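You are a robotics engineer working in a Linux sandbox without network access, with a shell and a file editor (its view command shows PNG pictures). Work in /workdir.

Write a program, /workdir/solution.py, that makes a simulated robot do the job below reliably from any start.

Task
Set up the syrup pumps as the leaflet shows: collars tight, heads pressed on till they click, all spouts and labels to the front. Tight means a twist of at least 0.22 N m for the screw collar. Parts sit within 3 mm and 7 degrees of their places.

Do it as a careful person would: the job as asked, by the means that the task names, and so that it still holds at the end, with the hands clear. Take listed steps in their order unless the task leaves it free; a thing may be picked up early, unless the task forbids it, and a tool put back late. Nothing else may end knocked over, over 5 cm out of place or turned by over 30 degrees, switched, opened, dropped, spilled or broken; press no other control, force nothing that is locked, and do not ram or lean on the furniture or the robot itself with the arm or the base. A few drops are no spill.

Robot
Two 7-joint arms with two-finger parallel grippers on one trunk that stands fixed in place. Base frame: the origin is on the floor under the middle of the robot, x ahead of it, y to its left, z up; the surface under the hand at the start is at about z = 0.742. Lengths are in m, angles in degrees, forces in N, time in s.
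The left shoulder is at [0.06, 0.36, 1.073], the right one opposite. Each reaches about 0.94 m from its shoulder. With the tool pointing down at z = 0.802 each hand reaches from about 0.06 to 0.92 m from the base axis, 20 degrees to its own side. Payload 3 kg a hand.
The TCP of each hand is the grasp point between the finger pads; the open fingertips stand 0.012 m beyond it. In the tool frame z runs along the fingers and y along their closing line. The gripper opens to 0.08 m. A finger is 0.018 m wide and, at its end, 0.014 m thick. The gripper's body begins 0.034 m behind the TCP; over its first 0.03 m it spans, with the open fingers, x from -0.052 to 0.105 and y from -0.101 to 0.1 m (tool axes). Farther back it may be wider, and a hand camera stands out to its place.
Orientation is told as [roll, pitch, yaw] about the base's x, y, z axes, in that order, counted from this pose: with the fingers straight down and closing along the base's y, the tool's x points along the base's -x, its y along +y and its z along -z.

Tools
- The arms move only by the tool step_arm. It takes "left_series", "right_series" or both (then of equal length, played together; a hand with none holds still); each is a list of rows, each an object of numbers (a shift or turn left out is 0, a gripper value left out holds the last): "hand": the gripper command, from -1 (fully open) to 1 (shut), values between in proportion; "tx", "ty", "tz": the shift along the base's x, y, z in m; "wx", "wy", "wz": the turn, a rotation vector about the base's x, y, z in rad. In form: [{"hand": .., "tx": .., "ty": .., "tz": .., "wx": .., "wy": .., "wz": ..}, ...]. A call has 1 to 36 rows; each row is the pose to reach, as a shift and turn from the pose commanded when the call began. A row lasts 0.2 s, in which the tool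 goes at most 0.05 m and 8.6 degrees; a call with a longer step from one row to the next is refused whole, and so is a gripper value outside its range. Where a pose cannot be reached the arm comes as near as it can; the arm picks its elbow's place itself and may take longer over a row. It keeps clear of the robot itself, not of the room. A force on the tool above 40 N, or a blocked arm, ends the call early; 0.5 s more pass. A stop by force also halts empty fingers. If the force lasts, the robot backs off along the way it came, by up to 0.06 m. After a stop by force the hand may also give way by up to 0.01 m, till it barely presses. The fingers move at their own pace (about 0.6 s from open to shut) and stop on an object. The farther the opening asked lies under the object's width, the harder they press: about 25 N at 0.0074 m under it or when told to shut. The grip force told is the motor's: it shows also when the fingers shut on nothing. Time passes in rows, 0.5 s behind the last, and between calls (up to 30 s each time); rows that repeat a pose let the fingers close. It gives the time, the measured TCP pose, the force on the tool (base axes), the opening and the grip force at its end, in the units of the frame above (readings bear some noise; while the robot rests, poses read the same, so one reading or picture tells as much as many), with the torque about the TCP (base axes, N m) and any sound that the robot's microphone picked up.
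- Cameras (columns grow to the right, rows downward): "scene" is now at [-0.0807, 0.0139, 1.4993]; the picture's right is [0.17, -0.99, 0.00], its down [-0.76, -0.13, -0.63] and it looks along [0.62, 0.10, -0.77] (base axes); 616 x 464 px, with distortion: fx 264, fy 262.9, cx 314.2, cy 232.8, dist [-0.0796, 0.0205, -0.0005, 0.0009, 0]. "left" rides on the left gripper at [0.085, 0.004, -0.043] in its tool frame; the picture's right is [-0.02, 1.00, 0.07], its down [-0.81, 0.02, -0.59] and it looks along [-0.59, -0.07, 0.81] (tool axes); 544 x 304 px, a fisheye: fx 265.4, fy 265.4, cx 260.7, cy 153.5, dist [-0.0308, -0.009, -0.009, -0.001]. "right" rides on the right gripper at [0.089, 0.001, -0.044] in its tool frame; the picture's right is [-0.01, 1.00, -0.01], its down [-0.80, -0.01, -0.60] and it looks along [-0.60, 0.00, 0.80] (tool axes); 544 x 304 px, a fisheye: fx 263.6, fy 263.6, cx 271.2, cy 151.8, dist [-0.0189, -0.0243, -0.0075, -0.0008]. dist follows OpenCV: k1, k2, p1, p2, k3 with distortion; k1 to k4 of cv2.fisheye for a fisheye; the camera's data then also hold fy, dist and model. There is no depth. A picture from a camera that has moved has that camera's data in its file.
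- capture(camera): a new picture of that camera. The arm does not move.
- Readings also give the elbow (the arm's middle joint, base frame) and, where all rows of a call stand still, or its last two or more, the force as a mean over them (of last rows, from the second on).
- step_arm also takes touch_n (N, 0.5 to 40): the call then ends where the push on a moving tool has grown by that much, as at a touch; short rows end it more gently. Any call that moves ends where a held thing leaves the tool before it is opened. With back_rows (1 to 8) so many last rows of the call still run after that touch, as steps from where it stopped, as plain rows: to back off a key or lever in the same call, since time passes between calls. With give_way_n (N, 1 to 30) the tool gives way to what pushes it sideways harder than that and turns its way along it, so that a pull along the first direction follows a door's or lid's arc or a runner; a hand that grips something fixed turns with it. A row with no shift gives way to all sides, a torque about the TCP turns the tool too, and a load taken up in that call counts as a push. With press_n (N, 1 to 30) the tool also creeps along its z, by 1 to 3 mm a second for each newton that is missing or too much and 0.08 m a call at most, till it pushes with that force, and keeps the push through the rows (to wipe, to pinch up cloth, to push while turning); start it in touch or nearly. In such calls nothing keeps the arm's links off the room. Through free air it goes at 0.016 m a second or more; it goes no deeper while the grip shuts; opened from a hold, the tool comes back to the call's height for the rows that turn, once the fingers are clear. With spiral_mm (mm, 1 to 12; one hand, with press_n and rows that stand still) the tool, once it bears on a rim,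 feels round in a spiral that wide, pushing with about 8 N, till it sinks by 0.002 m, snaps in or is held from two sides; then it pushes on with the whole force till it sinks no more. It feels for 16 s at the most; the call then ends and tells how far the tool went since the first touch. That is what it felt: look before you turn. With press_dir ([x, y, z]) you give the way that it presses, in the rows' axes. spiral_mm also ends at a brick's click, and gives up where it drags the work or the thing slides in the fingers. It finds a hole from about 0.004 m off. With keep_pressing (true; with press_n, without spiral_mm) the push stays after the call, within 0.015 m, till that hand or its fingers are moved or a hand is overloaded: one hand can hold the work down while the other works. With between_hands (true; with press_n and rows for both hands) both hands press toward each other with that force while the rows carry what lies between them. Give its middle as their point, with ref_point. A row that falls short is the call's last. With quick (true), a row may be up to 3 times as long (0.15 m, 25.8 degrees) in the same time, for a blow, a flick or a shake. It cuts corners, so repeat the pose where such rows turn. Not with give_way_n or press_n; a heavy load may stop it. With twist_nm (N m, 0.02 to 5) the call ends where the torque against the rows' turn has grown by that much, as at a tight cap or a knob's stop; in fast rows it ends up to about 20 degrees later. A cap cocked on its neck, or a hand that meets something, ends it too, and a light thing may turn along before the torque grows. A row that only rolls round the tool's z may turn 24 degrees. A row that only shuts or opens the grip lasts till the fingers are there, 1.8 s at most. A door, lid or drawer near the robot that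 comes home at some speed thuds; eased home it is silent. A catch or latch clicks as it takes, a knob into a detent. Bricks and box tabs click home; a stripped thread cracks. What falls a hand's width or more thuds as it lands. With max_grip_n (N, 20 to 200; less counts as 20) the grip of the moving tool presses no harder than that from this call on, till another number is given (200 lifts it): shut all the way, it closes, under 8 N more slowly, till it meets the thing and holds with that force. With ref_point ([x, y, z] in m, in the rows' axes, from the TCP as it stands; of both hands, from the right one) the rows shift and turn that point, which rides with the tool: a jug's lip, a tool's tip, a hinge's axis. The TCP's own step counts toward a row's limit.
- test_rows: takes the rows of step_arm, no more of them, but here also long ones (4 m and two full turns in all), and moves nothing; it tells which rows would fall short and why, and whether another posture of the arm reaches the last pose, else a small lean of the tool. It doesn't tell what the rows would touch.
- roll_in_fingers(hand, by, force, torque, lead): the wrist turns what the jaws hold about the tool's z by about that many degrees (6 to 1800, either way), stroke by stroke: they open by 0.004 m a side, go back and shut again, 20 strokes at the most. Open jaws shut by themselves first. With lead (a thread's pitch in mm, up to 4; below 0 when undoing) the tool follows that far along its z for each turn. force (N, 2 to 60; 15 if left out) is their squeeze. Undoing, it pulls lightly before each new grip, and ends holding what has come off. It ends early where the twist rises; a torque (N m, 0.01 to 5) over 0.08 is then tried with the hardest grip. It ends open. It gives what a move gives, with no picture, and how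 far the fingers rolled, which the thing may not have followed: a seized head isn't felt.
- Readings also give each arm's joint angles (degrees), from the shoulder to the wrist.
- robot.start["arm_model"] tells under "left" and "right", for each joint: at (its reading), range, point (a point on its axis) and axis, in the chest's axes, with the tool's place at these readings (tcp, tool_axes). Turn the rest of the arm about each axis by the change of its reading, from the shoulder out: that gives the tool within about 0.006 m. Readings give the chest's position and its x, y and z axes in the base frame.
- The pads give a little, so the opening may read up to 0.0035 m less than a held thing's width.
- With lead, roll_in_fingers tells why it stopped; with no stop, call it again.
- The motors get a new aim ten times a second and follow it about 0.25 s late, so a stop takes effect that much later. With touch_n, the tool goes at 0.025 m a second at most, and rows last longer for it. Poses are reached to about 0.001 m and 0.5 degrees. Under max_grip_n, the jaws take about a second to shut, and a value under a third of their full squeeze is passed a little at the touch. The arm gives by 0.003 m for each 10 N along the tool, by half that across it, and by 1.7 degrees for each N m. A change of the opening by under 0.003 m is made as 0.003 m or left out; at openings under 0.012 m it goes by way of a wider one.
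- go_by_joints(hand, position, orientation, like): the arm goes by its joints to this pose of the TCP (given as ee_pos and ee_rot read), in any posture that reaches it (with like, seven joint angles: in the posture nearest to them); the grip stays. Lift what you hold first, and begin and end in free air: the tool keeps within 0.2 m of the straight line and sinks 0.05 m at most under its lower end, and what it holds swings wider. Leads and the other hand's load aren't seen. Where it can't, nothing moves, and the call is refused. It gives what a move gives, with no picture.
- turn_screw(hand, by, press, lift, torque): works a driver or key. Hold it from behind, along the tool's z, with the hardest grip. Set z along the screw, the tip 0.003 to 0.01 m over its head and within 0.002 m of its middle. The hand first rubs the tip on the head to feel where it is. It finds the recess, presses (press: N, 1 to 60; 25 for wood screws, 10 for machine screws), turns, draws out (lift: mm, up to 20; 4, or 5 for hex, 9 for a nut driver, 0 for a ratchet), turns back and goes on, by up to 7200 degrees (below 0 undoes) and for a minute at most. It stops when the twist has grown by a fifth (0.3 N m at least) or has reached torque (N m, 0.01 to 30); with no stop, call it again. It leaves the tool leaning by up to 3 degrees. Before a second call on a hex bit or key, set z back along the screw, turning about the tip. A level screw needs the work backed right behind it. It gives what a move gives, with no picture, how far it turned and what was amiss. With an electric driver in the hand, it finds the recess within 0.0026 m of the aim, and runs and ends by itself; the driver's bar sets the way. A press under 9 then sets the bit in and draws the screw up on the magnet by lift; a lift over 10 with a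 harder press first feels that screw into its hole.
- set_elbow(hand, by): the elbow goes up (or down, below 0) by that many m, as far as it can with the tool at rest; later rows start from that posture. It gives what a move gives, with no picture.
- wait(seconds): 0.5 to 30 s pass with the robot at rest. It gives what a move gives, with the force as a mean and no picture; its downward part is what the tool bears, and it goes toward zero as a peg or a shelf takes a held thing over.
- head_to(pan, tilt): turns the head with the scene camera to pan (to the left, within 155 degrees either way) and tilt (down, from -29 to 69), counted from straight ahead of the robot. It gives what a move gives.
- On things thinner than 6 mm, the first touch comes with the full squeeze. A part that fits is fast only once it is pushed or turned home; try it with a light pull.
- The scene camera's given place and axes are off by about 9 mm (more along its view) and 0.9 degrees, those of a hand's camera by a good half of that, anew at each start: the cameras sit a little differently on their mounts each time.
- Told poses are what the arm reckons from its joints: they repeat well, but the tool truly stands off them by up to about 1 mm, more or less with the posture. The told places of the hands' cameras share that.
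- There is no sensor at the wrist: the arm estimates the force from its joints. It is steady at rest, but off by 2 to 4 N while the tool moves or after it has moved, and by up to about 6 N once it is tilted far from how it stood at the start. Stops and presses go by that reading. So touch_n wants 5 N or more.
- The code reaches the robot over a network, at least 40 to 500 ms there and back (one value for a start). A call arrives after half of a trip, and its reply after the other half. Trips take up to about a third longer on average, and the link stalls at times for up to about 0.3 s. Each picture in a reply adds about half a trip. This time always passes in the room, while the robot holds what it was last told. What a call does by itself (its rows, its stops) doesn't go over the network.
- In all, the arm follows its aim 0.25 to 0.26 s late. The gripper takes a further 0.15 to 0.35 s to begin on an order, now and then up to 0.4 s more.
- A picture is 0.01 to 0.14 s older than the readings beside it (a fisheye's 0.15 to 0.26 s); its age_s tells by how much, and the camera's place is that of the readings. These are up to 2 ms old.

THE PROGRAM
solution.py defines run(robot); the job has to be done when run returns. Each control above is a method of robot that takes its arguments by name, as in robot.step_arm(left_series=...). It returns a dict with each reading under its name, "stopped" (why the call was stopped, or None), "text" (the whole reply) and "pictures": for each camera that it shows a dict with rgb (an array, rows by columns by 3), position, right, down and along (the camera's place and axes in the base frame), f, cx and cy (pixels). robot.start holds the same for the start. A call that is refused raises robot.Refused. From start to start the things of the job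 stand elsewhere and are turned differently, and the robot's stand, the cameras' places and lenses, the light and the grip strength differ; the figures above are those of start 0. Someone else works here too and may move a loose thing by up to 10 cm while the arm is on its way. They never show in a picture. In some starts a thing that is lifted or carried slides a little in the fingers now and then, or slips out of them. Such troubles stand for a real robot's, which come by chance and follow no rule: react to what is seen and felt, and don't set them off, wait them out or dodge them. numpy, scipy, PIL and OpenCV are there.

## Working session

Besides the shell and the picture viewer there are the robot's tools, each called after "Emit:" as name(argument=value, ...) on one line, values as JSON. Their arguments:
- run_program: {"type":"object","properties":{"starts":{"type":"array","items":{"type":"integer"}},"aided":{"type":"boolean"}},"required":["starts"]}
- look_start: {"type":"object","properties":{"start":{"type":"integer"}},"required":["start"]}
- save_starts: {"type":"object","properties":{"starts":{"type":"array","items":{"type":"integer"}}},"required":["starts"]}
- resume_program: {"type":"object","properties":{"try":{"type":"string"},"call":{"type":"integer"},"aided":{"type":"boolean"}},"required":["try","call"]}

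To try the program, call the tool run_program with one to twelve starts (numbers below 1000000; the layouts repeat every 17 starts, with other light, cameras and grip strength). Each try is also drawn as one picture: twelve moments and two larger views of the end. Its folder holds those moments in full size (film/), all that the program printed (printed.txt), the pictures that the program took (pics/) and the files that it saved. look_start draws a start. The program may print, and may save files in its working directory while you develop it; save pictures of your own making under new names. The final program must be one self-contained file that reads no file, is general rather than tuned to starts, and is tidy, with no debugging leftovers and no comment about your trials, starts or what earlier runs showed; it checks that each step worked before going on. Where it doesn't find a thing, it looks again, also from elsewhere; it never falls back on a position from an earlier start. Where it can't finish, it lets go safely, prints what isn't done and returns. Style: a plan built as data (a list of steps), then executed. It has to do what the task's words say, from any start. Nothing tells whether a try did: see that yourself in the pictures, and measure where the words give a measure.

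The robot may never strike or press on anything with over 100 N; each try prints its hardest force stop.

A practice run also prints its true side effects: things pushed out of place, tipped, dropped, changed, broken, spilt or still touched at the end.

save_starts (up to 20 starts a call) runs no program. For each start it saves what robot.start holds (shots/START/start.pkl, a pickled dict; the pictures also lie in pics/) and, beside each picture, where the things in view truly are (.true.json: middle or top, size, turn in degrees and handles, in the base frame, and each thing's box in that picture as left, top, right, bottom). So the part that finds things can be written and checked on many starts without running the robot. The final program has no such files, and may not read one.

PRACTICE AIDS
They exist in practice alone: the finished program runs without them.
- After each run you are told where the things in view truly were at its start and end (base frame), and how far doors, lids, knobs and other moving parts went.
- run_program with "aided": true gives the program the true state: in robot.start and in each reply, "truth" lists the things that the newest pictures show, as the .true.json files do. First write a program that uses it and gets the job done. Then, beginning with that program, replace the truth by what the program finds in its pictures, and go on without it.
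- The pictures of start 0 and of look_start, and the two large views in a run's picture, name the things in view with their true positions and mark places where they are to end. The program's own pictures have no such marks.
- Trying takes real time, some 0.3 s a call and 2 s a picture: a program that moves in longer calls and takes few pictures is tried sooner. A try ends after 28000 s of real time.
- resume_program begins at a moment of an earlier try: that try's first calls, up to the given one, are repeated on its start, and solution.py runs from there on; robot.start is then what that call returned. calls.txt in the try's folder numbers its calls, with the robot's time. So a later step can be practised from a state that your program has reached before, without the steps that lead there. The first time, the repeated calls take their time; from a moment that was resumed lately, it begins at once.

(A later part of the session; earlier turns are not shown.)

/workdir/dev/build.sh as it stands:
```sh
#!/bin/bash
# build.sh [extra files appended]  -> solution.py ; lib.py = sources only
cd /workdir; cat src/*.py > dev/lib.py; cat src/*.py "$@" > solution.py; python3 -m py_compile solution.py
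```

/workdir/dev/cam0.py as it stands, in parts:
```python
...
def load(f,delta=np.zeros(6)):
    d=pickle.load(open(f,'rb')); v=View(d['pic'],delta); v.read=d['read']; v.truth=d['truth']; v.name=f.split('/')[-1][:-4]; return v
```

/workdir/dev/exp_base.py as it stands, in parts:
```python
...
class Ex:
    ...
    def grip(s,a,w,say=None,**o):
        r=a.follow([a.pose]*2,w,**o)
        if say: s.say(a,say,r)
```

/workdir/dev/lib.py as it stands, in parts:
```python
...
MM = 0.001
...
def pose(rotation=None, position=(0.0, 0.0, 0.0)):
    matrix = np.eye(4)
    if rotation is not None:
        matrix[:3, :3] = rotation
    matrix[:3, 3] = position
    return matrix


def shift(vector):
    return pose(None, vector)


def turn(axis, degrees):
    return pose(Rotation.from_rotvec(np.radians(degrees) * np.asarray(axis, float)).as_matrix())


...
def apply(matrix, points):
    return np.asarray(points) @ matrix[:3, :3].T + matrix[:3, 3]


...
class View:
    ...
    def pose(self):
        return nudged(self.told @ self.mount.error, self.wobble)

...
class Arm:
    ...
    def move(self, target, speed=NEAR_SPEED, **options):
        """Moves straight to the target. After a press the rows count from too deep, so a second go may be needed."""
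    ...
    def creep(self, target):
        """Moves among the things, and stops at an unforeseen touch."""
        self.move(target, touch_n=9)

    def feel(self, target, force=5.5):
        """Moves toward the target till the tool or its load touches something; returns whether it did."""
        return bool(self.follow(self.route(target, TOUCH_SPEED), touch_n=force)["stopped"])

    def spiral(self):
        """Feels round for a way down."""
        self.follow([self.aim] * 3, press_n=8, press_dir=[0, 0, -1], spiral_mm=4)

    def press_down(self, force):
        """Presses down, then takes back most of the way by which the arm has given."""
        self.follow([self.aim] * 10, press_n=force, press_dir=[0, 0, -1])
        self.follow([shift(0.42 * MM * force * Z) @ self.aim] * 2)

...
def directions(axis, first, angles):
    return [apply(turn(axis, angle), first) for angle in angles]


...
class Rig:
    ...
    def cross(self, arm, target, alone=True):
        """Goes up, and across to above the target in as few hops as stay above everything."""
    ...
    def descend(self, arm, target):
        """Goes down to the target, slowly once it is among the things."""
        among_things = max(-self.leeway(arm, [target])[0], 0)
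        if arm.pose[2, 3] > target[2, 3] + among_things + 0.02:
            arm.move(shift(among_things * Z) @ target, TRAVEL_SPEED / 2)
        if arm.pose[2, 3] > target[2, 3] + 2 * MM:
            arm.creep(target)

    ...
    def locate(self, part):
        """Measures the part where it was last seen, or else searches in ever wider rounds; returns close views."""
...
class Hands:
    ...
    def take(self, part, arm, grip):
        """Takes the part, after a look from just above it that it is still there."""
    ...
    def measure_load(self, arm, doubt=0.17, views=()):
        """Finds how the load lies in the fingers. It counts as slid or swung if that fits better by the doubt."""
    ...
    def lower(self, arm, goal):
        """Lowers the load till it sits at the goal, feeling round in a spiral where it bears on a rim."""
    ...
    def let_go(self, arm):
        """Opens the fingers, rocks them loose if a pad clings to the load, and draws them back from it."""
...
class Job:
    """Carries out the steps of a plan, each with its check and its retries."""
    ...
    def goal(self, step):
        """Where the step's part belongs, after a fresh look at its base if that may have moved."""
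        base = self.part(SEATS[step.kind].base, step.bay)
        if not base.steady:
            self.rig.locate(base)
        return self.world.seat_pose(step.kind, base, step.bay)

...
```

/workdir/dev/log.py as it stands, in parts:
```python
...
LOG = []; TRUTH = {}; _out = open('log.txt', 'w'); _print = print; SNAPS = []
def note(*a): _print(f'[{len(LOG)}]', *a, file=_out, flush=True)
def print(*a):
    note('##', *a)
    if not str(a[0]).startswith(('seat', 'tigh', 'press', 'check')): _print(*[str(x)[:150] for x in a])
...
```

```bash
cd /workdir && dev/L 031_start40 440 560 150 | grep -v "confirm True" | head -40; dev/p <<'E'
import pickle
d=pickle.load(open('runs/031_start40/log.pkl','rb'))
last=None
for i,(n,k,r) in enumerate(d['log']):
    for t in r.get('truth') or []:
        if 'collar' in t['name'] and abs(t['centre'][1]-0.086)<0.01 and t['centre'][2]>0.84:
            s=(round(t['yaw'],0), round(t['centre'][2],4))
            if s!=last: print(i+1,n,t['yaw'],t['centre'],t['tilt'])
            last=s
E
```

```text
[452] wind_up 0.36: 0.01 0.19 0.26 0.39 0.27 0.19 0.40 0.47 0.30 0.05
[462] remeasure True 0.49 0.49 moved 0.8 0.7 err 0.5 0.0 -0.2 yaw 0 tilt 0/0
[462] remeasure True 0.41 0.42 moved 0.9 2.2 err 1.4 -0.8 -0.9 yaw -1 tilt 0/0
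[462] remeasure True 0.47 0.48 moved 0.8 1.9 err 1.0 -0.9 -1.1 yaw 0 tilt 0/0
[462] STEP seat collar (bay 2) t 1061 cpu 103
[467] legs [('left', 40, 0, 'lean', 0, [0.585, 0.009, 0.85])] True from [ 0.366 -0.104 0.75 ]
[478] measure_load 0.51 0.52 0.47 max 0.52 moved 0.7 0.1 err 0.0 -0.1 0.6 yaw 0 tilt 0/0
[480] step_arm left [0.5856 0.0101 0.8776] F [1.0, -1.3, 0.0] stopped in row 23 touch
[480] lowered [1. 0.9 5.8]
[488] confirm False 0.18 moved 0.0 0.0 err 2.5 1.0 -2.3 yaw 0 tilt 0/0
[492] remeasure True 0.31 0.44 moved 2.5 2.8 err 0.2 0.1 -2.3 yaw -0 tilt 0/0
[492] STEP tighten collar (bay 2) t 1128 cpu 107
[500] roll_in_fingers right [0.5841 0.0086 0.8664] F [-2.2, -0.2, -0.9] fingers rolled: 180.0 | strokes: 3
[502] roll_in_fingers right [0.5837 0.0087 0.8663] F [-1.3, 0.4, 0.3] fingers rolled: 180.0 | strokes: 3
[504] roll_in_fingers right [0.5843 0.0091 0.866 ] F [-1.2, -0.2, 0.8] fingers rolled: 180.0 | strokes: 3
[506] roll_in_fingers right [0.5841 0.0092 0.8661] F [-3.4, 0.1, -0.6] fingers rolled: 180.0 | strokes: 3
[508] roll_in_fingers right [0.5847 0.0086 0.8668] F [-1.5, -0.7, -1.5] fingers rolled: 180.0 | strokes: 3
[510] roll_in_fingers right [0.5839 0.0087 0.8665] F [-1.1, 0.4, -1.3] fingers rolled: 180.0 | strokes: 3
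[512] roll_in_fingers right [0.5842 0.0093 0.8665] F [-1.6, 2.1, -1.1] fingers rolled: 180.0 | strokes: 3
[514] roll_in_fingers right [0.584 0.0088 0.8676] F [-2.1, -1.4, 1.1] fingers rolled: 180.0 | strokes: 3
[516] roll_in_fingers right [0.5839 0.0089 0.866 ] F [-2.1, 1.0, 0.0] fingers rolled: 180.0 | strokes: 3
[518] roll_in_fingers right [0.5841 0.0085 0.867 ] F [-1.8, -0.3, -0.2] fingers rolled: 180.0 | strokes: 3
[521] step_arm right [0.5841 0.0086 0.8759] F [-1.6, -1.5, 0.1] stopped in row 9 touch
[522] sounded 116.8 over stem foot
347 go_by_joints -148.0 [0.595, 0.086, 0.928] 0
349 step_arm -149.0 [0.596, 0.086, 0.927] 0
350 step_arm -149.0 [0.597, 0.087, 0.865] 5
351 step_arm -149.0 [0.596, 0.086, 0.862] 0
362 roll_in_fingers 32.0 [0.596, 0.086, 0.86] 0
364 roll_in_fingers -147.0 [0.596, 0.086, 0.859] 0
366 roll_in_fingers 33.0 [0.596, 0.086, 0.857] 0
368 roll_in_fingers -145.0 [0.596, 0.085, 0.856] 0
370 roll_in_fingers 36.0 [0.596, 0.086, 0.855] 0
372 roll_in_fingers -51.0 [0.596, 0.085, 0.854] 0
392 step_arm -53.0 [0.596, 0.086, 0.854] 0
393 wait -54.0 [0.596, 0.086, 0.854] 0
395 step_arm -55.0 [0.596, 0.086, 0.854] 0
398 step_arm -56.0 [0.596, 0.086, 0.854] 0
404 step_arm -57.0 [0.596, 0.086, 0.854] 0
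409 wait -58.0 [0.596, 0.086, 0.854] 0
422 step_arm -59.0 [0.596, 0.086, 0.854] 0
425 step_arm -60.0 [0.596, 0.086, 0.854] 0
428 step_arm -61.0 [0.596, 0.086, 0.854] 0
432 wait -62.0 [0.596, 0.086, 0.854] 0
812 step_arm -23.0 [0.599, 0.086, 0.854] 1
```

```bash
cd /workdir && cat > tmp/cb.py <<'E'
import pickle,sys,re,glob,numpy as np
for run in sorted(sum([glob.glob(f'runs/{a}*') for a in sys.argv[1:]],[])):
    try: d=pickle.load(open(run+'/log.pkl','rb'))
    except Exception: continue
    txt=open(run+'/log.txt').read()
    winds=[int(m) for m in re.findall(r'\[(\d+)\]\s+wind_up',txt)]
    out=[]
    for w in winds:
        n,k,r=d['log'][w-4]
        side=[('left' if 'left_series' in kk else 'right') for nn,kk,rr in d['log'][w-6:w] if nn=='step_arm'][0]
        p=np.array(r[side+'_ee_pos'][:2]); last=None; ev=[]; tot=0
        for i,(n,k,r) in enumerate(d['log']):
            if i<w-1: continue
            T=[t for t in r.get('truth') or [] if np.linalg.norm(np.array(t['centre'][:2])-p)<0.012]
            c=[t for t in T if 'collar' in t['name']]; b=[t for t in T if 'bottle' in t['name']]
            s='left' if 'left_series' in k else 'right'
            near=n=='step_arm' and np.linalg.norm(np.array(r[s+'_ee_pos'][:2])-p)<0.03
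            if c and b:
                y=c[0]['yaw']-b[0]['yaw']
                if last is not None:
                    dy=(y-last+180)%360-180; tot+=dy
                    if abs(dy)>1.5 or (near and 'spiral_mm' in k): ev.append(f"{i+1}:{'spiral' if 'spiral_mm' in k else 'press' if 'press_n' in k else n}{dy:+.0f}")
                last=y
            elif near and 'spiral_mm' in k: ev.append(f'{i+1}:spiral?')
        out.append(f'{tot:+.0f}'+str(ev or ''))
    print(run[5:],*out)
E
python3 tmp/cb.py 031 029 021 020 019 025; dev/C 031_start40 808 815 200
```

```text
019_start0
019_start3
019_start5
019_start8
808 capt l None [0.596 0.085 0.941] [   0  -15 -155] w 0.0293 [0.3, 0.3, -2.6]   taken
809 step l 1958.1 [0.598 0.086 0.939] [   0  -15 -154] w 0.0293 [0.9, 0.0, -1.5] 9 (2, [0.001, 0.001, -0.002]) 
810 step l 1959.2 [0.597 0.086 0.939] [   0  -15 -154] w 0.0293 [0.9, 0.0, -1.5] 9 (2, [-0.0, -0.0, 0.0]) 
811 step l 1961.5 [0.598 0.086 0.921] [   0  -15 -154] w 0.0293 [1.4, 0.4, -0.5] 5.5 (10, [-0.0, -0.0, -0.03]) stopped in row 8 (left hand): the force on the tool changed by as much as was asked; the commanded pose now lies on the row's line, as far along as the tool got
812 step l 1978.8 [0.601 0.088 0.917] [   1  -15 -154] w 0.0293 [-3.1, -1.0, 7.8]  (3, [0.0, 0.0, 0.0]) the left tool went since the first touch: [0.0033, 0.0023, -0.0043]
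813 step l 1981.4 [0.603 0.087 0.909] [   1  -15 -154] w 0.0296 [-6.1, -0.5, 28.3]  (10, [0.0, 0.0, 0.0]) heard: snap
814 step l 1982.5 [0.602 0.088 0.908] [   1  -15 -154] w 0.0296 [0.3, -3.0, 3.5]  (2, [0.0, 0.0, 0.013]) 
815 step l 1984.3 [0.601 0.088 0.908] [   1  -15 -154] w 0.0486 [0.7, -2.0, -2.6]  (2, [0.0, 0.0, 0.0]) Traceback (most recent call last):
  File "/workdir/tmp/cb.py", line 10, in <module>
    side=[('left' if 'left_series' in kk else 'right') for nn,kk,rr in d['log'][w-6:w] if nn=='step_arm'][0]
         ~~~~~~~~~~~~~~~~~~~~~~~~~~~~~~~~~~~~~~~~~~~~~~~~~~~~~~~~~~~~~~~~~~~~~~~~~~~~~~~~~~~~~~~~~~~~~~~~^^^
IndexError: list index out of range
```

```bash
cd /workdir && sed -i 's/d\[.log.\]\[w-6:w\]/d["log"][w-30:w]/' tmp/cb.py && python3 tmp/cb.py 031 029 021 020 025
```

```text
020_start0 +0 -4 +0 +0
020_start1 -3 +0 -3 +0
020_start2 +0
020_start4 +0 +0['889:spiral+0'] +0
020_start6 +1 +10['1198:step_arm+10', '1199:spiral+0'] +1
020_start7 +2['891:step_arm+2'] +0 +1 +0
020_start8 +0 +0
020_start9 +1['834:spiral+1', '840:spiral+0'] +0 +0
021_start10 +1 +0['767:spiral+0'] +0
021_start11
021_start12
021_start13
021_start14 +0 +0 +1
021_start15 +1 +0 +1
021_start16 +0['1057:spiral+0'] +0
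025_start11 +0 +0 +0
025_start12 -1 +0
025_start13 +1 +0 +0
025_start18 +0 +0 +0
025_start19 +0 -1
025_start33 +0 +1['1432:spiral+0'] +1['1524:spiral+0']
029_start39 -1 +0 -1['897:spiral+0']
029_start42 +0 +1 +1
029_start45 +0 +0 +0
029_start46 +0 -1 +0
029_start52 +0 -1 -1
029_start53 +0 +0 +0
031_start37 +1 +0 +0
031_start38 +0 +1 +0
031_start40 +38['812:spiral+38'] +1 +1
031_start41 +0['920:spiral+0'] +1 -1
031_start43 +1 +0 +0
031_start44 +1 +1 +0['976:spiral+0']
031_start47 +1 +1['785:spiral-1'] +0
031_start48 +0 +0 +0
031_start49 +0['822:spiral+0'] +0 +1['915:spiral+0']
031_start50 +0 +0 +0
031_start51 -1 +0 +0
```

```bash
cd /workdir && for x in 020_start4:889 020_start6:1199 020_start9:834 021_start10:767 021_start16:1057 025_start33:1432 025_start33:1524 029_start39:897 031_start40:812 031_start41:920 031_start44:976 031_start47:785 031_start49:822 031_start49:915; do r=${x%:*}; c=${x#*:}; echo "== $x"; dev/L $r $((c-5)) $c 130 | grep -E "measure_load|went|lowered|gave|touch" | cut -d' ' -f2- ; done; dev/C 020_start6 1195 1199 60
```

```text
== 020_start4:889
measure_load True 0.72 0.72 0.27 max 0.72 moved 0.7 0.7 err -0.9 -0.2 0.2 yaw 0 tilt 1/0
step_arm left [ 0.5694 -0.115 0.9325] F [-1.5, -2.1, 1.6] stopped in row 8 touch
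step_arm left [ 0.5727 -0.115 0.9272] F [-5.3, -2.6, 7.3] left tool went since first touch: [0.003, 0.0007, -0.0049]
lowered [3.8 0.9 6.3]
== 020_start6:1199
measure_load True 0.57 0.6 0.39 max 0.6 moved 0.1 0.8 err 1.4 0.2 0.6 yaw -0 tilt 1/0
step_arm left [0.5838 0.0093 0.9202] F [1.6, -0.5, 0.1] stopped in row 8 touch
step_arm left [0.5854 0.0122 0.9165] F [-1.1, -1.2, 9.0] left tool went since first touch: [0.0011, 0.0031, -0.0028]
lowered [1.5 3.2 4.8]
== 020_start9:834
measure_load True 0.42 0.43 0.19 max 0.51 moved 4.1 9.7 err 2.7 -0.3 -3.6 yaw 0 tilt 10/0
step_arm left [0.5355 0.1545 0.9271] F [1.0, 0.3, 0.0] stopped in row 8 touch
step_arm left [0.5364 0.1547 0.9272] F [-1.1, -0.1, 7.3] left tool went since first touch: [0.0005, 0.0003, 0.0001]
== 021_start10:767
measure_load 0.27 0.49 0.59 max 0.59 moved 3.0 7.5 err 0.1 -0.1 -1.1 yaw -0 tilt 7/2
step_arm left [0.5515 0.2459 0.9165] F [-0.5, 1.8, -2.1] stopped in row 9 touch
step_arm left [0.5522 0.2458 0.9137] F [-0.5, 3.2, 8.0] left tool went since first touch: [0.0002, 0.0001, -0.0019]
lowered [ 1.1 -0. 7.2]
== 021_start16:1057
measure_load 0.26 0.28 0.5 max 0.5 moved 2.4 6.2 err 0.6 -0.7 -1.3 yaw 1 tilt 6/1
step_arm left [0.5899 0.1153 0.9248] F [-0.3, -1.2, 0.1] stopped in row 7 touch
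step_arm left [0.5908 0.1138 0.9248] F [-1.7, 0.3, 6.5] left tool went since first touch: [0.0, -0.0012, 0.0001]
== 025_start33:1432
measure_load 0.65 0.66 0.57 max 0.66 moved 0.7 0.6 err 0.8 -0.5 0.3 yaw -0 tilt 1/0
step_arm left [0.5889 0.1125 0.9231] F [-1.9, -0.5, 1.0] stopped in row 9 touch
step_arm left [0.5891 0.1138 0.9199] F [0.9, -2.4, 8.2] left tool went since first touch: [-0.0004, 0.0008, -0.0022]
lowered [-0.4 0.4 4.6]
== 025_start33:1524
measure_load 0.5 0.55 0.7 max 0.7 moved 8.8 8.5 err 0.2 -0.0 0.6 yaw -1 tilt 8/8
step_arm right [0.5924 0.0384 0.9145] F [-0.7, -2.2, 0.0] stopped in row 9 touch
step_arm right [0.5924 0.0403 0.9121] F [-1.1, -3.4, 6.7] right tool went since first touch: [-0.0005, 0.0016, -0.0027]
lowered [0.3 2.4 5.3]
== 029_start39:897
measure_load 0.45 0.62 0.29 max 0.62 moved 0.6 0.6 err 0.5 -0.1 0.1 yaw 1 tilt 1/1
step_arm left [ 0.6059 -0.0285 0.9252] F [-0.2, -0.4, -1.1] stopped in row 9 touch
step_arm left [ 0.6065 -0.0291 0.9213] F [-1.6, 1.0, 8.4] left tool went since first touch: [0.0, -0.0001, -0.0024]
lowered [ 1. -0.9 4.1]
== 031_start40:812
measure_load 0.41 0.48 0.31 max 0.48 moved 0.5 0.4 err 0.2 0.4 0.2 yaw 0 tilt 0/0
step_arm left [0.5978 0.0858 0.9213] F [1.4, 0.4, -0.5] stopped in row 8 touch
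step_arm left [0.601 0.0879 0.9166] F [-3.1, -1.0, 7.8] left tool went since first touch: [0.0033, 0.0023, -0.0043]
lowered [3.8 2.5 5.2]
== 031_start41:920
measure_load 0.86 0.9 0.67 max 0.9 moved 0.3 0.4 err 0.2 0.2 0.0 yaw -0 tilt 0/1
step_arm left [ 0.7159 -0.0348 0.913 ] F [3.0, 1.4, 0.3] stopped in row 9 touch
step_arm left [ 0.7166 -0.0356 0.9099] F [1.4, 2.7, 10.4] left tool went since first touch: [0.0003, -0.0007, -0.0021]
lowered [ 0.8 -1.4 5.5]
== 031_start44:976
measure_load 0.64 0.66 0.6 max 0.66 moved 0.7 0.6 err -0.9 0.9 0.7 yaw 0 tilt 1/1
step_arm right [0.5644 0.168 0.917 ] F [-0.2, -0.3, 0.3] stopped in row 9 touch
step_arm right [0.5645 0.1681 0.9135] F [-0.1, -1.0, 7.0] right tool went since first touch: [-0.0001, -0.0004, -0.0028]
lowered [ 0. -0.2 4.8]
== 031_start47:785
measure_load 0.67 0.69 0.55 max 0.69 moved 0.6 0.4 err -0.4 0.0 0.4 yaw 0 tilt 0/1
step_arm left [0.6094 0.0804 0.9076] F [1.4, -0.9, -2.0] stopped in row 9 touch
step_arm left [0.6127 0.0816 0.9056] F [-1.1, 1.4, 6.7] left tool went since first touch: [0.0027, 0.0014, -0.0013]
lowered [3.4 0. 5.8]
== 031_start49:822
measure_load 0.6 0.67 0.6 max 0.67 moved 0.5 0.8 err 1.2 -1.0 0.2 yaw -1 tilt 0/0
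step_arm left [0.6521 0.2099 0.9069] F [-0.5, -0.1, -0.3] stopped in row 9 touch
step_arm left [0.6557 0.2103 0.9047] F [-1.9, -0.6, 5.3] left tool went since first touch: [0.003, 0.0005, -0.002]
lowered [2.6 1.3 5.5]
== 031_start49:915
measure_load 0.87 0.95 0.67 max 0.95 moved 0.6 0.3 err 0.5 -0.4 0.5 yaw 0 tilt 0/1
step_arm left [0.6638 0.0591 0.9063] F [-0.3, -0.4, -0.1] stopped in row 9 touch
step_arm left [0.6641 0.0598 0.9031] F [1.2, 1.0, 7.7] left tool went since first touch: [0.0003, 0.0003, -0.0021]
lowered [ 0.4 -0. 4.5]
1195 step l 2765.9 [0.583 0.009 0.94 ] [  0   0 -10] w 0.0294 [1.2, 0.8, -0.4] 9 (3, [-0.001, 0.001, -0.017]) 
1196 capt l None [0.583 0.009 0.94 ] [  0   0 -10] w 0.0294 [1.2, 0.8, -0.4]   taken
1197 step l 2767.3 [0.583 0.009 0.939] [ 0  1 -9] w 0.0294 [0.7, 0.3, -2.1] 9 (2, [0.0, -0.0, -0.0]) 
1198 step l 2769.7 [0.584 0.009 0.92 ] [ 0  1 -9] w 0.0294 [1.6, -0.5, 0.1] 5.5 (10, [0.0, -0.0, -0.03]) stopped in row 8 (left hand): the force on the tool changed 
1199 step l 2786.9 [0.585 0.012 0.916] [ 0  0 -9] w 0.0294 [-1.1, -1.2, 9.0]  (3, [0.0, 0.0, 0.0]) the left tool went since the first touch: [0.0011, 0.0031, -
```

```bash
cd /workdir && dev/p <<'E'
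import pickle
d=pickle.load(open('runs/020_start6/log.pkl','rb'))
last=None
for i,(n,k,r) in enumerate(d['log']):
    for t in r.get('truth') or []:
        if 'collar' in t['name'] and abs(t['centre'][1]-0.01)<0.012 and t['centre'][2]>0.84 and 1185<i<1203:
            print(i+1,n,t['yaw'],t['centre'],t['tilt'], list(r.get('pictures') or []))
E
cat src/55_planning.py
```

```text
1187 go_by_joints -108.0 [0.583, 0.01, 0.854] 0 []
1188 step_arm -108.0 [0.583, 0.01, 0.854] 0 []
1189 step_arm -108.0 [0.583, 0.01, 0.854] 0 []
1190 capture -108.0 [0.583, 0.01, 0.854] 0 ['left']
1191 step_arm -108.0 [0.583, 0.01, 0.854] 0 []
1192 step_arm -108.0 [0.583, 0.01, 0.854] 0 []
1193 step_arm -108.0 [0.583, 0.01, 0.854] 0 []
1194 go_by_joints -108.0 [0.583, 0.01, 0.854] 0 []
1195 step_arm -108.0 [0.583, 0.01, 0.854] 0 []
1196 capture -108.0 [0.583, 0.01, 0.854] 0 ['left']
1197 step_arm -108.0 [0.583, 0.01, 0.854] 0 []
1198 step_arm -98.0 [0.582, 0.008, 0.855] 1 []
1199 step_arm -98.0 [0.583, 0.01, 0.854] 0 []
1200 step_arm -98.0 [0.584, 0.01, 0.854] 0 []
1201 step_arm -98.0 [0.583, 0.01, 0.854] 0 []
1202 step_arm -98.0 [0.583, 0.01, 0.854] 0 []
1203 step_arm -98.0 [0.583, 0.01, 0.854] 0 []


# ---------------------------------------------------------------------------------------------- grasp planning

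def directions(axis, first, angles):
    return [apply(turn(axis, angle), first) for angle in angles]


# Where each kind can be held: the point between the pads (mm), the closing directions, the width (mm), how far
# the point lies beyond the TCP (mm), a cost, and how far above its seat the part is let go in this grip (mm;
# inf: the grip is no good for seating it).
GRIPS = {
    "trough": [((x, 0, 14), [X], 3, 6.5, 2, 0) for x in (-24.4, 24.4)]
    + [((0, y, 13), [X], 51.8, 7.5, 0, 0) for y in (-BAY_PITCH / 2, BAY_PITCH / 2)]
    + [((x, 0, 9.5), [Z], 19, 3, 2, np.inf) for x in (-24.4, 24.4)],
    "plate": [((0, 0, 24), [Y], 51.6, 5, 0, 0), ((0, 0, 33), [X], 5.2, 7.5, 2, 6.5)]
    + [((0, 0, z), [Y], 51.6, depth, 1, 0) for z in (10, 18.6) for depth in (10.7, 13)],
    "bottle": [((0, 0, 119.5), [X, Y], 56, -30, 0, 0), ((0, 0, 112), directions(Z, Y, (0, 45, 90, 135)), 32.2, 5, 2, 0)]
    + [((s * 16 * axis[1], s * 16 * axis[0], 82), [axis], 56, 4, 1, 0) for axis in (X, Y) for s in (-1, 1)],
    "stem": [((0, 0, 132), directions(Z, Y, range(0, 180, 30)), 14.6, 2, 0, 0)],
    "collar": [((0, 0, z), directions(Z, Y, range(0, 180, 30)), 43.6, 7, 0, 0) for z in (16, 4.6)],
    "head": [((0, 0, 23.3), [Y], 33, 2, 0, 0), ((0, 0, 23.3), directions(Z, Y, (-35, 35)), 33, 2, 1, 0)]
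    + [((0, 0, 13.3), [Z], 26.7, depth, 1, np.inf) for depth in (9, 12)]
    + [((x, 0, 20.2 + x / 22), [Y], 7.4, 4, 2, np.inf) for x in (-40, -55)],
}
LEAST_GAP, LEAST_ROOM, AWKWARD = 3.5 * MM, 1.2 * MM, 6.0


@dataclass(eq=False)
class Grip:
    """A way to hold a part. tool is the TCP's pose in the part's frame; in a rough grip the part may turn."""
    tool: np.ndarray
    width: float
    cost: float = 0.0
    drop: float = 0.0
    rough: bool = False


@dataclass
class Leg:
    """One arm takes the part in this grip and brings it to this pose."""
    arm: Arm
    grip: Grip
    place: np.ndarray


def clearance(tool, opening, cloud):
    """How near the gripper comes to the cloud, up to 20 mm."""
    local = apply(inverse(tool), cloud)
    local = local[(local[:, 2] < 0.032) & (np.abs(local[:, :2]).max(1) < 0.135)]
    return gripper_shape(round(opening / MM)).distance(local).min(initial=0.02)


def gripper_cloud(tools, opening=FULL_OPENING):
    """Points all over the gripper, for one pose or for each of many."""
    tools = np.asarray(tools)
    return gripper_shape(round(opening / MM)).cloud @ tools[..., :3, :3].swapaxes(-1, -2) + tools[..., None, :3, 3]


def room_between(giving, getting):
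    """How near two grippers come to each other when they hold the same part in these grips."""
    return clearance(getting.tool, getting.width + 4 * LEAST_GAP, gripper_cloud(giving.tool, giving.width + 2 * LEAST_GAP))


def cheapest(costs, count):
    """The indices of the lowest finite costs."""
    order = np.argsort(costs, axis=None)[:min(count, np.isfinite(costs).sum())]
    return zip(*np.unravel_index(order, costs.shape))


@lru_cache(None)
def grips_of(kind, scale):
    """Each listed way to hold the part, from every direction in which the gripper gets there."""
    cloud, grips = scale * shape_of(kind).cloud, []
    for point, axes, width, depth, cost, drop in GRIPS[kind]:
        for axis, side, tilt in itertools.product(axes, (0, 180), range(0, 360, 15)):
            tool = (shift(np.array(point) * MM * scale) @ swing(Y, axis) @ turn(Z, side) @ turn(Y, tilt) @ DOWN
                    @ shift(-depth * MM * Z))
            grip = Grip(tool, width * MM * scale, cost, drop * MM)
            if clearance(tool, grip.width + 2 * LEAST_GAP, cloud) > 2 * MM:
                grips.append(grip)
    return grips


def rough_grip(part, x, y, z, yaw, lean, roll):
    """The grip with the fingertips' lower edge at this point (mm, from the part's middle), if it would hold."""
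    tool = (shift(part.middle + np.array([x, y, z]) * MM) @ turn(Z, yaw) @ turn(X, roll) @ turn(Y, lean)
            @ shift(np.array([np.clip(-lean, -9, 9), 0, FINGERTIP]) * MM) @ DOWN)
    tool = inverse(part.pose) @ tool
    skin = apply(inverse(tool), part.scale * part.shape.skin)
    between = np.abs(skin - 3 * MM * Z)[:, ::2].max(1) < 9 * MM
    if not between.any():
        return None
    across, facing = skin[between, 1], part.shape.skin_normals[between] @ tool[:3, 1]
    low, high = across.min(), across.max()
    square = min(facing[across > high - 3 * MM].max(), -facing[across < low + 3 * MM].min())
    tool, opening = tool @ shift((low + high) / 2 * Y), high - low + 2 * LEAST_GAP
    if square < 0.8 or opening > FULL_OPENING or clearance(tool, opening, part.scale * part.shape.cloud) < 1 * MM:
        return None
    bite = FINGERTIP * MM - skin[between, 2].min()
    cost = 15 * (1 - square) + 50 * abs(skin[:, 0].mean()) + 2 * rises(bite, 6 * MM, 2 * MM)
    return Grip(tool, high - low, cost, rough=True)


class Planner:
    """Chooses the arm and the grip for bringing a part somewhere, with a change of grip on the way if need be."""

    def __init__(self, world, arms):
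        self.world, self.arms = world, arms
        self.troubled = []

    @contextmanager
    def trying(self, tool):
        """Notes the tool's pose as one to avoid if the work there runs into trouble."""
        self.troubled.append(tool)
        yield
        self.troubled.pop()

    def troubles_at(self, tools, within=0.015):
        """How often the work has run into trouble near each of the poses."""
        offsets = [inverse(tool) @ tools for tool in self.troubled]
        return sum((np.linalg.norm(offset[..., :3, 3], axis=-1) < within) & (offset.trace(0, -2, -1) > 3.85)
                   for offset in offsets)

    def costs(self, part, places, grips, aloft=False):
        """How awkward it is for each arm to hold the part at each place in each grip (inf: impossible)."""
        table, cloud, distances = self.world.table, self.world.cloud([part]), self.world.distance_field([part])
        tools = (np.array(places)[:, None] @ np.array([grip.tool for grip in grips])).reshape(-1, 4, 4)
        openings = np.tile([grip.width + 2 * LEAST_GAP for grip in grips], len(places))
        lowest = [part.at(place).corners[:, 2].min() for place in places]
        lifts = np.repeat(np.maximum(table + 0.195 - np.array(lowest), 0.02), len(grips))
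        _, firsts, copies = np.unique(np.column_stack([tools.reshape(-1, 16), openings]).round(4) + 0.0, axis=0,
                                      return_index=True, return_inverse=True)
        tools, openings, lifts = tools[firsts], openings[firsts], lifts[firsts]
        costs = np.full((len(self.arms), len(tools)), np.inf)
        for cost, arm in zip(costs, self.arms):
            inward = -arm.outward * tools[:, 1, 2]
            tried = np.flatnonzero((tools[:, 2, 2] < 0.1) & (inward > (0.45 if aloft else -0.8)))
            lifted = tools[tried] + lifts[tried, None, None] * (shift(Z) - pose())
            spare = np.min([arm.spare(tools[tried], distances), arm.spare(tools[tried] @ shift(-0.06 * Z)),
                            arm.spare(lifted)], axis=0)
            cost[tried] = np.where(spare > 4, 1.5 * rises(spare, 30, 4), np.inf)
        for i in np.flatnonzero(np.isfinite(costs).any(0)):
            above_table = gripper_cloud(tools[i], openings[i])[:, 2].min() > table + 0.5 * MM
            room = clearance(tools[i], openings[i], cloud) if above_table else 0.0
            lean = 0.0 if aloft else angle_between(tools[i, :3, 2], -Z)
            costs[:, i] += 2 * rises(room, 10 * MM, 0) ** 2 + lean / 12 if room > LEAST_ROOM else np.inf
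        costs += 4 * ~self.world.off_the_walls(tools) + 2 * self.troubles_at(tools)
        return costs[:, copies.ravel()].reshape(len(self.arms), len(places), len(grips))

    def seating_costs(self, part, goals, grips):
        """As costs, for the poses at which the part is let go."""
        costs = np.full((len(self.arms), len(goals), len(grips)), np.inf)
        for drop in {grip.drop for grip in grips} - {np.inf}:
            same = [i for i, grip in enumerate(grips) if grip.drop == drop]
            costs[..., same] = self.costs(part, [shift(drop * Z) @ goal for goal in goals], [grips[i] for i in same])
        return costs

    def direct(self, part, grips, costs, places):
        """The cheapest single leg, if there is one; a long way for the joints adds to the cost."""
        legs = []
        for arm, place, grip in cheapest(costs, 60):
            leg = Leg(self.arms[arm], grips[grip], places[place])
            first, last = leg.arm.kinematics.solve([part.pose @ leg.grip.tool, leg.place @ leg.grip.tool])[0]
            legs.append((costs[arm, place, grip] + np.abs(last - first).max() / 8, leg))
        return [min(legs, key=lambda entry: entry[0])[1]] if legs else []

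    def meeting(self, part, giver, grips):
        """The handiest pose in the air for passing the part from the one grip to the other, with its cost."""
        facing = swing(grips[1].tool[:3, 2] - grips[0].tool[:3, 2], self.arms[giver].outward * Y)
        stops = [shift((0.5, 0, self.world.table + 0.36)) @ turn(Z, yaw) @ turn(Y, roll) @ facing
                 @ shift(-part.scale * part.shape.middle) for yaw in (-15, 0, 15) for roll in range(0, 360, 15)]
        costs = self.costs(part, stops, grips, aloft=True)
        totals = costs[giver, :, 0] + costs[1 - giver, :, 1]
        return stops[totals.argmin()], totals.min()

    def handed_over(self, part, grips, taking, leaving, places):
        """The cheapest two legs with a handover in the air between them, if there are any."""
        costs, options = taking[:, 0, :, None] + leaving.min(1)[::-1, None], []
        for pair in np.argwhere(np.isfinite(costs).any(0)):
            room = room_between(*(grips[i] for i in pair))
            costs[:, pair[0], pair[1]] += -300 * room if room > 4 * MM else np.inf
        for giver, first, second in cheapest(costs, 40):
            stop, cost = self.meeting(part, giver, [grips[first], grips[second]])
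            options.append((costs[giver, first, second] + cost, Leg(self.arms[giver], grips[first], stop),
                            Leg(self.arms[1 - giver], grips[second], places[leaving[1 - giver, :, second].argmin()])))
        cost, *legs = min(options, key=lambda option: option[0], default=[np.inf])
        return legs if cost < np.inf else []

    def pulled_clear(self, part, rests):
        """A leg to one of the rests in any grip that gets at the part. Random grips are varied toward more room."""
        cloud, distances = self.world.cloud([part]), self.world.distance_field([part])
        picker = np.random.default_rng(len(self.troubled))
        points = (picker.choice(part.to_base(part.shape.cloud), 3000) - part.middle) / MM
        trials, found = np.hstack([points, picker.uniform(-1, 1, (3000, 3)) * (180, 50, 15)]), []
        for _ in range(7):
            fresh = [(trial, grip) for trial in trials for grip in [rough_grip(part, *trial)] if grip]
            tools = np.array([part.pose @ grip.tool for _, grip in fresh]).reshape(-1, 4, 4)
            for i in np.flatnonzero(np.max([arm.spare(tools, distances) for arm in self.arms], 0) > 8):
                opening = fresh[i][1].width + 2 * LEAST_GAP
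                room = min(clearance(tools[i], opening, cloud), 2.5 * MM,
                           gripper_cloud(tools[i], opening)[:, 2].min() - self.world.table + 1.5 * MM)
                found.append((fresh[i][1].cost - 2 * room / MM, *fresh[i]))
            found.sort(key=lambda entry: entry[0])
            best = list({(entry[1][3] // 30, entry[1][4] // 30): entry for entry in reversed(found)}.values())
            best = sorted(best, key=lambda entry: entry[0])[:12]
            if not best:
                return []
            trials = np.repeat([trial for _, trial, _ in best], 80, axis=0)
            trials += picker.normal(size=trials.shape) * picker.uniform(size=(len(trials), 1)) * (6, 6, 2, 12, 8, 4)
        grips = [grip for _, _, grip in best]
        taking = self.costs(part, [part.pose], grips) + [grip.cost for grip in grips]
        return self.direct(part, grips, taking + self.costs(part, shift(15 * MM * Z) @ rests, grips), rests)

    def legs(self, part, goals):
        """The legs to one of the goals, or else to a place on the table where the part can be taken anew.

        Also returns whether they end at a goal."""
        grips = grips_of(part.kind, part.scale)
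        own = np.array([grip.cost for grip in grips])
        taking = self.costs(part, [part.pose], grips) + own
        seating = self.seating_costs(part, goals, grips)
        if (taking + seating).min() < AWKWARD:
            return self.direct(part, grips, taking + seating, goals), True
        useful = np.flatnonzero(np.isfinite(np.minimum(taking, seating)).any((0, 1)))
        grips, own, taking, seating = [grips[i] for i in useful], own[useful], taking[..., useful], seating[..., useful]
        rests = self.world.free_places(part)
        resting = self.costs(part, rests, grips)
        onward = (resting + own + seating.min(1, keepdims=True)).min((0, 2), keepdims=True)
        if (taking + resting + onward).min() < (2 * taking + seating).min() - 2:
            return self.direct(part, grips, taking + resting + onward, rests), False
        legs = (self.direct(part, grips, taking + seating, goals)
                or self.handed_over(part, grips, taking, seating + own, goals))
        if legs:
            return legs, True
        legs = (self.handed_over(part, grips, taking, resting + own + onward, rests)
                or self.direct(part, grips, taking + resting, rests) or self.pulled_clear(part, rests))
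        if not legs:
            raise Impasse(f"the fingers can't get at the {part.kind}")
        return legs, False

    def opening_for(self, part, tool, width):
        """The opening that leaves the fingers most room, both toward the part and toward other things."""
        cloud = self.world.cloud(but=[part])
        openings = [min(width + 2 * gap, FULL_OPENING) for gap in (LEAST_GAP, 5 * MM, 7 * MM, 9 * MM)]
        return max(openings, key=lambda opening: min((opening - width) / 2, clearance(tool, opening, cloud)))
```

```bash
cd /workdir && cat dev/resume.py; cat tmp/resume.txt; cat tmp/x.py; grep wind_up runs/020_start6/log.txt; cat runs/030*/log.txt | grep -v "^\[.*step_arm" | cut -c1-150 | tail -32
```

```text
# ---- development resume harness: tmp/resume.txt holds lines "run call steps"; the one whose arm poses match is revived
_logged_run = run
def run(robot):
    cur = dict(robot.start); best = None
    for line in open('/workdir/tmp/resume.txt'):
        name, call, steps = line.split(); d = pickle.load(open(f'/workdir/runs/{name}/log.pkl', 'rb')); r = dict(d['start'])
        for l in d['log'][:int(call)]: r.update(l[2])
        miss = sum(np.linalg.norm(np.subtract(r[h + '_ee_pos'], cur.get(h + '_ee_pos', r[h + '_ee_pos']))) for h in SIDES) + abs(r['t'] - cur['t']) / 1000
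        if best is None or miss < best[0]: best = miss, d, int(call), int(steps), r, name
    _, d, call, steps, r, name = best; note('resumed', name, call)
    snap = [x for x in d['snaps'] if x[0] <= call][-1]
    class Robot:
        start = d['start']; Refused = robot.Refused
        def __getattr__(s, n): return getattr(robot, n)
    def prepare(job):
        rig, W = job.rig, job.world; rig.link.readings.update(r); rig.link.call('wait', seconds=.5)
        W.table, W.scale, W.outline, W.bare = d['world']; W.table_slack = 1e-6
        W.known = [Body(k, shape_of(k), p, sc, COLOURS[k], f, *rest) for k, f, p, sc, *rest in snap[2]]
        for a, h in zip(rig.arms, d['homes']): a.aim = a.pose; a.home = h; a.mount.error, a.mount.table_tint = d['mounts'][a.side]; a.mount.known = True
        job.chosen = {k: W.known[i] for k, i in snap[5].items()}
        current = [l for l in open(f'/workdir/runs/{name}/log.txt') if ' STEP ' in l and int(l[1:l.index(']')]) <= call][-1]
        plan = make_plan(FLAVOURS); first = [str(s) in current for s in plan].index(True)
        if snap[1] == 'recovered': job.part(plan[first].kind, plan[first].bay, plan[first].flavour).lost = True
        return plan[first:first + steps]
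    Job.prepare = prepare
    _logged_run(Robot())
029_start39 549 1

def _exp(job, plan):
    rig, W, H = job.rig, job.world, job.hands; stem = job.part('stem', 1); collar = job.part('collar', 1); arm = rig.arms[0]
    point = stem.to_base(STEM_TOP * MM * Z) - (PALM - 2) * MM * Z; point[:2] = (point + collar.middle)[:2] / 2
    opening = 2 * collar.shape.high[0] * collar.scale + 12 * MM; arm.set_opening(opening); arm.move(H.upright_tool(arm, point))
    def show(tag):
        t = [rig.link.call('wait', seconds=.5)['left_ft_torque'][2] for _ in range(12)]
        T = rig.link.call('capture', camera='left')['truth']; g = lambda n: min((x for x in T if n in x['name']), key=lambda x: np.linalg.norm((x['centre'] - point)[:2]))
        note('X', tag, 'tool %.0f w %.1f tq %.2f sd %.2f' % (arm.reading('ee_rot')[2], arm.opening * 1e3, np.mean(t), np.std(t)), 'collar', g('collar')['yaw'], g('collar')['centre'][2], 'bottle', g('bottle')['yaw'], 'F', arm.reading('wrist_force'))
    def steps(tag, n, a):
        s = arm.aim
        for i in range(n): arm.follow([s @ turn(Z, a * (i + k / 3)) for k in (1, 2, 3)]); show(tag)
    show('idle'); steps('idle', 2, 2); arm.set_opening(0); show('shut'); steps('on', 22, 3); arm.set_opening(opening); show('open'); steps('idle', 2, 2); steps('idle back', 2, -2)
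    arm.set_opening(0); show('shut'); steps('back', 14, -3); arm.set_opening(opening)
    plan.clear()
Job.execute = _exp
[820]    wind_up 0.35: 0.18 0.23 0.22 0.26 0.52 0.48 0.49 0.42 0.52 0.51 0.57 0.20
[929]    wind_up 0.37: 0.00 0.13 0.30 0.43 -0.03
[1052]    wind_up 0.37: -0.02 0.11 0.01 0.26 0.37 0.35 -0.01
[240] X on tool -118 w 39.5 tq 0.26 sd 0.03 collar 54.0 0.859 bottle -99.0 F [ 2.2 -1.7  1.5]
[254] X on tool -121 w 39.5 tq 0.24 sd 0.02 collar 53.0 0.859 bottle -99.0 F [ 1.8 -1.5 -1. ]
[268] X on tool -125 w 39.8 tq 0.30 sd 0.03 collar 52.0 0.859 bottle -100.0 F [ 0.5 -1.  -1.9]
[282] X on tool -127 w 39.8 tq 0.23 sd 0.02 collar 52.0 0.859 bottle -100.0 F [ 1.1 -0.9 -1.4]
[296] X on tool -130 w 39.8 tq 0.13 sd 0.02 collar 52.0 0.859 bottle -100.0 F [ 1.4 -0.6 -2.1]
[310] X on tool -134 w 39.5 tq 0.18 sd 0.02 collar 52.0 0.859 bottle -100.0 F [-0.8  0.2 -1.4]
[324] X on tool -136 w 39.5 tq -0.01 sd 0.02 collar 52.0 0.859 bottle -100.0 F [-0.1  1.3 -0.6]
[338] X on tool -139 w 39.2 tq -0.06 sd 0.02 collar 52.0 0.859 bottle -100.0 F [-0.9  0.  -1.2]
[352] X on tool -142 w 38.6 tq -0.01 sd 0.04 collar 52.0 0.859 bottle -100.0 F [-1.6 -0.9 -1.3]
[366] X on tool -145 w 38.6 tq 0.25 sd 0.03 collar 52.0 0.859 bottle -99.0 F [-3.5 -0.2 -0.8]
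[380] X open tool -145 w 53.5 tq -0.08 sd 0.01 collar 52.0 0.859 bottle -99.0 F [ 0.1 -1.2 -1.9]
[394] X idle tool -147 w 53.5 tq -0.14 sd 0.01 collar 52.0 0.859 bottle -99.0 F [ 0.7 -1.5 -1.9]
[408] X idle tool -149 w 53.5 tq -0.12 sd 0.01 collar 52.0 0.859 bottle -99.0 F [ 1.3 -1.5 -1.1]
[422] X idle back tool -147 w 53.5 tq -0.15 sd 0.01 collar 52.0 0.859 bottle -99.0 F [ 1.7 -0.3 -1.2]
[436] X idle back tool -145 w 53.5 tq -0.20 sd 0.01 collar 52.0 0.859 bottle -99.0 F [ 0.7 -0.3 -1.2]
[450] X shut tool -145 w 38.6 tq -0.15 sd 0.01 collar 52.0 0.859 bottle -99.0 F [ 0.3 -1.5 -1. ]
[464] X back tool -142 w 38.6 tq -0.18 sd 0.01 collar 55.0 0.859 bottle -96.0 F [-0.4 -1.7 -1.1]
[478] X back tool -139 w 38.6 tq -0.20 sd 0.06 collar 56.0 0.859 bottle -96.0 F [-1.4 -0.8 -1. ]
[492] X back tool -136 w 38.6 tq -0.12 sd 0.07 collar 58.0 0.859 bottle -96.0 F [ 0.  -0.9 -1.1]
[506] X back tool -133 w 38.6 tq -0.14 sd 0.07 collar 61.0 0.859 bottle -96.0 F [-0.1 -1.2 -1.3]
[520] X back tool -130 w 38.6 tq -0.12 sd 0.05 collar 64.0 0.859 bottle -96.0 F [-0.1 -0.5 -1.4]
[534] X back tool -126 w 38.6 tq -0.06 sd 0.04 collar 67.0 0.859 bottle -96.0 F [-0.2 -0.3 -0.6]
[548] X back tool -124 w 38.6 tq -0.01 sd 0.02 collar 70.0 0.859 bottle -96.0 F [ 1.6 -1.   0.2]
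[562] X back tool -120 w 38.6 tq -0.05 sd 0.01 collar 73.0 0.859 bottle -98.0 F [ 2.4 -0.6 -0.2]
[576] X back tool -118 w 38.6 tq -0.09 sd 0.01 collar 76.0 0.859 bottle -97.0 F [ 2.6 -0.6 -0.1]
[590] X back tool -115 w 38.6 tq -0.05 sd 0.01 collar 79.0 0.859 bottle -98.0 F [ 0.3 -0.3 -0.2]
[604] X back tool -112 w 38.6 tq -0.04 sd 0.01 collar 82.0 0.859 bottle -97.0 F [-0.4 -0.3 -0.9]
[618] X back tool -109 w 38.6 tq -0.15 sd 0.01 collar 85.0 0.859 bottle -98.0 F [ 1.  -1.8  0.6]
[632] X back tool -106 w 38.6 tq -0.13 sd 0.01 collar 88.0 0.859 bottle -98.0 F [ 0.9 -1.6 -0.4]
[646] X back tool -103 w 38.6 tq -0.11 sd 0.01 collar 91.0 0.859 bottle -98.0 F [-0.3 -1.8 -0.3]
[652] ## All steps are done.
[652] END cpu 3
```

```bash
cd /workdir && cp -r src tmp/src_ctx8
dev/e <<'E'
sub('70','''# The offsets (mm) from which a part feels for its seat, one after the other.
OFFSETS = ((0, 0, 0), (0, 0, 0), (0, 3, 0), (0, -3, 0), (3, 0, 0), (-3, 0, 0))
''','''# The offsets from which a part feels for its seat, one after the other.
OFFSETS = [0 * X, 0 * X, *directions(Z, 2.2 * MM * Y, (0, 120, 240, 180, 300, 60))]
''')
sub('70','''        """Lowers the load till it sits at the goal, feeling round in a spiral where it bears on a rim."""''','''        """Lowers the load till it sits at the goal, feeling round in a spiral where it bears on a rim.

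        A head only gets a light push there, as stirring the stem would work the collar loose."""''')
sub('70','seated = shift(np.multiply(offset, MM)) @ goal','seated = shift(offset) @ goal')
sub('70','''                if touched and (arm.grip.drop or part.pose[2, 3] > deep_enough):
                    arm.spiral()
''','''                on_rim = touched and (arm.grip.drop or part.pose[2, 3] > deep_enough)
                if on_rim and part.kind == "head":
                    arm.press_down(10)
                elif on_rim:
                    arm.spiral()
''')
E
cat > tmp/x.py <<'E'

def _exp(job, plan):
    rig, W, H = job.rig, job.world, job.hands; step = plan[0]
    part = job.part('head', step.bay); goal = job.goal(step); rig.locate(part)
    legs, _ = H.planner.legs(part, [goal]); arm = legs[0].arm; H.take(part, arm, legs[0].grip)
    rig.cross(arm, shift(0.028 * Z) @ goal @ arm.grip.tool); H.measure_load(arm); rig.descend(arm, shift(0.028 * Z) @ goal @ arm.grip.tool)
    def show(tag):
        T = LOG[-1][2]['truth']; g = lambda n: min((x for x in T if n in x['name']), key=lambda x: np.linalg.norm((x['centre'] - goal[:3, 3])[:2]))
        return '%s h %.1f collar %d tilt %d/%d' % (tag, (part.pose - goal)[2, 3] * 1e3, g('collar')['yaw'] - g('bottle')['yaw'], g('head')['tilt'], g('bottle')['tilt'])
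    for r in (0, 1.2, 2.4, 3.6):
        for a in range(0, 360, 60) if r else [0]:
            seated = shift(apply(turn(Z, a), r * MM * X)) @ goal @ arm.grip.tool
            arm.creep(shift(0.017 * Z) @ seated); arm.feel(shift(-2 * MM * Z) @ seated); s = show('touch')
            if (part.pose - goal)[2, 3] > 8.5 * MM * part.scale: arm.press_down(10); s += show(' | pressed')
            arm.move(shift((goal[2, 3] + 0.017 - part.pose[2, 3]) * Z) @ arm.pose); note('X', r, a, s, show('| up'))
    H.lower(arm, goal); H.let_go(arm); plan.clear()
Job.execute = _exp
E
echo "031_start40 792 2" > tmp/resume.txt; dev/build.sh dev/log.py dev/resume.py tmp/x.py
```

```text
(no output)
```

Emit:
resume_program(try="031_start40", call=792, aided=true)

```text
start 40: the program ran to its end; ended at 2055 s after 89 calls; force stops 0; side effects: none; picture: runs/032_start40/film.png
truly, at the start (base frame, m): drip trough middle [0.403, 0.048, 0.749], turned -95.0 degrees; maple plate middle [0.44, -0.394, 0.762], turned 91.0 degrees; maple bottle middle [0.513, 0.22, 0.795], turned 96.0 degrees; pump stem middle [0.59, -0.214, 0.818], turned 34.0 degrees; berry plate middle [0.439, -0.25, 0.762], turned 89.0 degrees; berry bottle middle [0.591, 0.344, 0.795], turned 67.0 degrees; pump stem middle [0.582, -0.267, 0.818], turned -126.0 degrees; honey plate middle [0.439, -0.322, 0.762], turned 91.0 degrees; honey bottle middle [0.409, 0.217, 0.795], turned 25.0 degrees; pump stem middle [0.575, -0.321, 0.818], turned -161.0 degrees; screw collar middle [0.365, -0.103, 0.75], turned -126.0 degrees; pump head middle [0.704, 0.407, 0.752], turned -176.0 degrees; screw collar middle [0.365, -0.219, 0.75], turned 29.0 degrees; pump head middle [0.717, 0.299, 0.763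], turned 82.0 degrees; screw collar middle [0.351, -0.349, 0.75], turned -124.0 degrees; pump head middle [0.632, 0.169, 0.752], turned -115.0 degrees
truly, at the end (base frame, m): drip trough middle [0.5, 0.024, 0.755], turned -100.0 degrees; maple plate middle [0.55, 0.094, 0.763], turned -100.0 degrees; maple bottle middle [0.596, 0.085, 0.801], turned -100.0 degrees; pump stem middle [0.57, -0.066, 0.827], turned 62.0 degrees; berry plate middle [0.537, 0.018, 0.763], turned -100.0 degrees; berry bottle middle [0.583, 0.01, 0.801], turned -101.0 degrees; pump stem middle [0.583, 0.01, 0.827], turned -101.0 degrees; honey plate middle [0.524, -0.059, 0.763], turned -100.0 degrees; honey bottle middle [0.57, -0.066, 0.801], turned -101.0 degrees; pump stem middle [0.595, 0.085, 0.827], turned -136.0 degrees; screw collar middle [0.583, 0.01, 0.854], turned -21.0 degrees; pump head middle [0.704, 0.407, 0.752], turned -176.0 degrees; screw collar middle [0.57, -0.066, 0.854], turned 136.0 degrees; pump head middle [0.717, 0.299, 0.763], turned 82.0 degrees; screw collar middle [0.596, 0.085, 0.854], turned -61.0 degrees; pump head middle [0.567, 0.09, 0.907], turned -99.0 degrees
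All steps are done.
```

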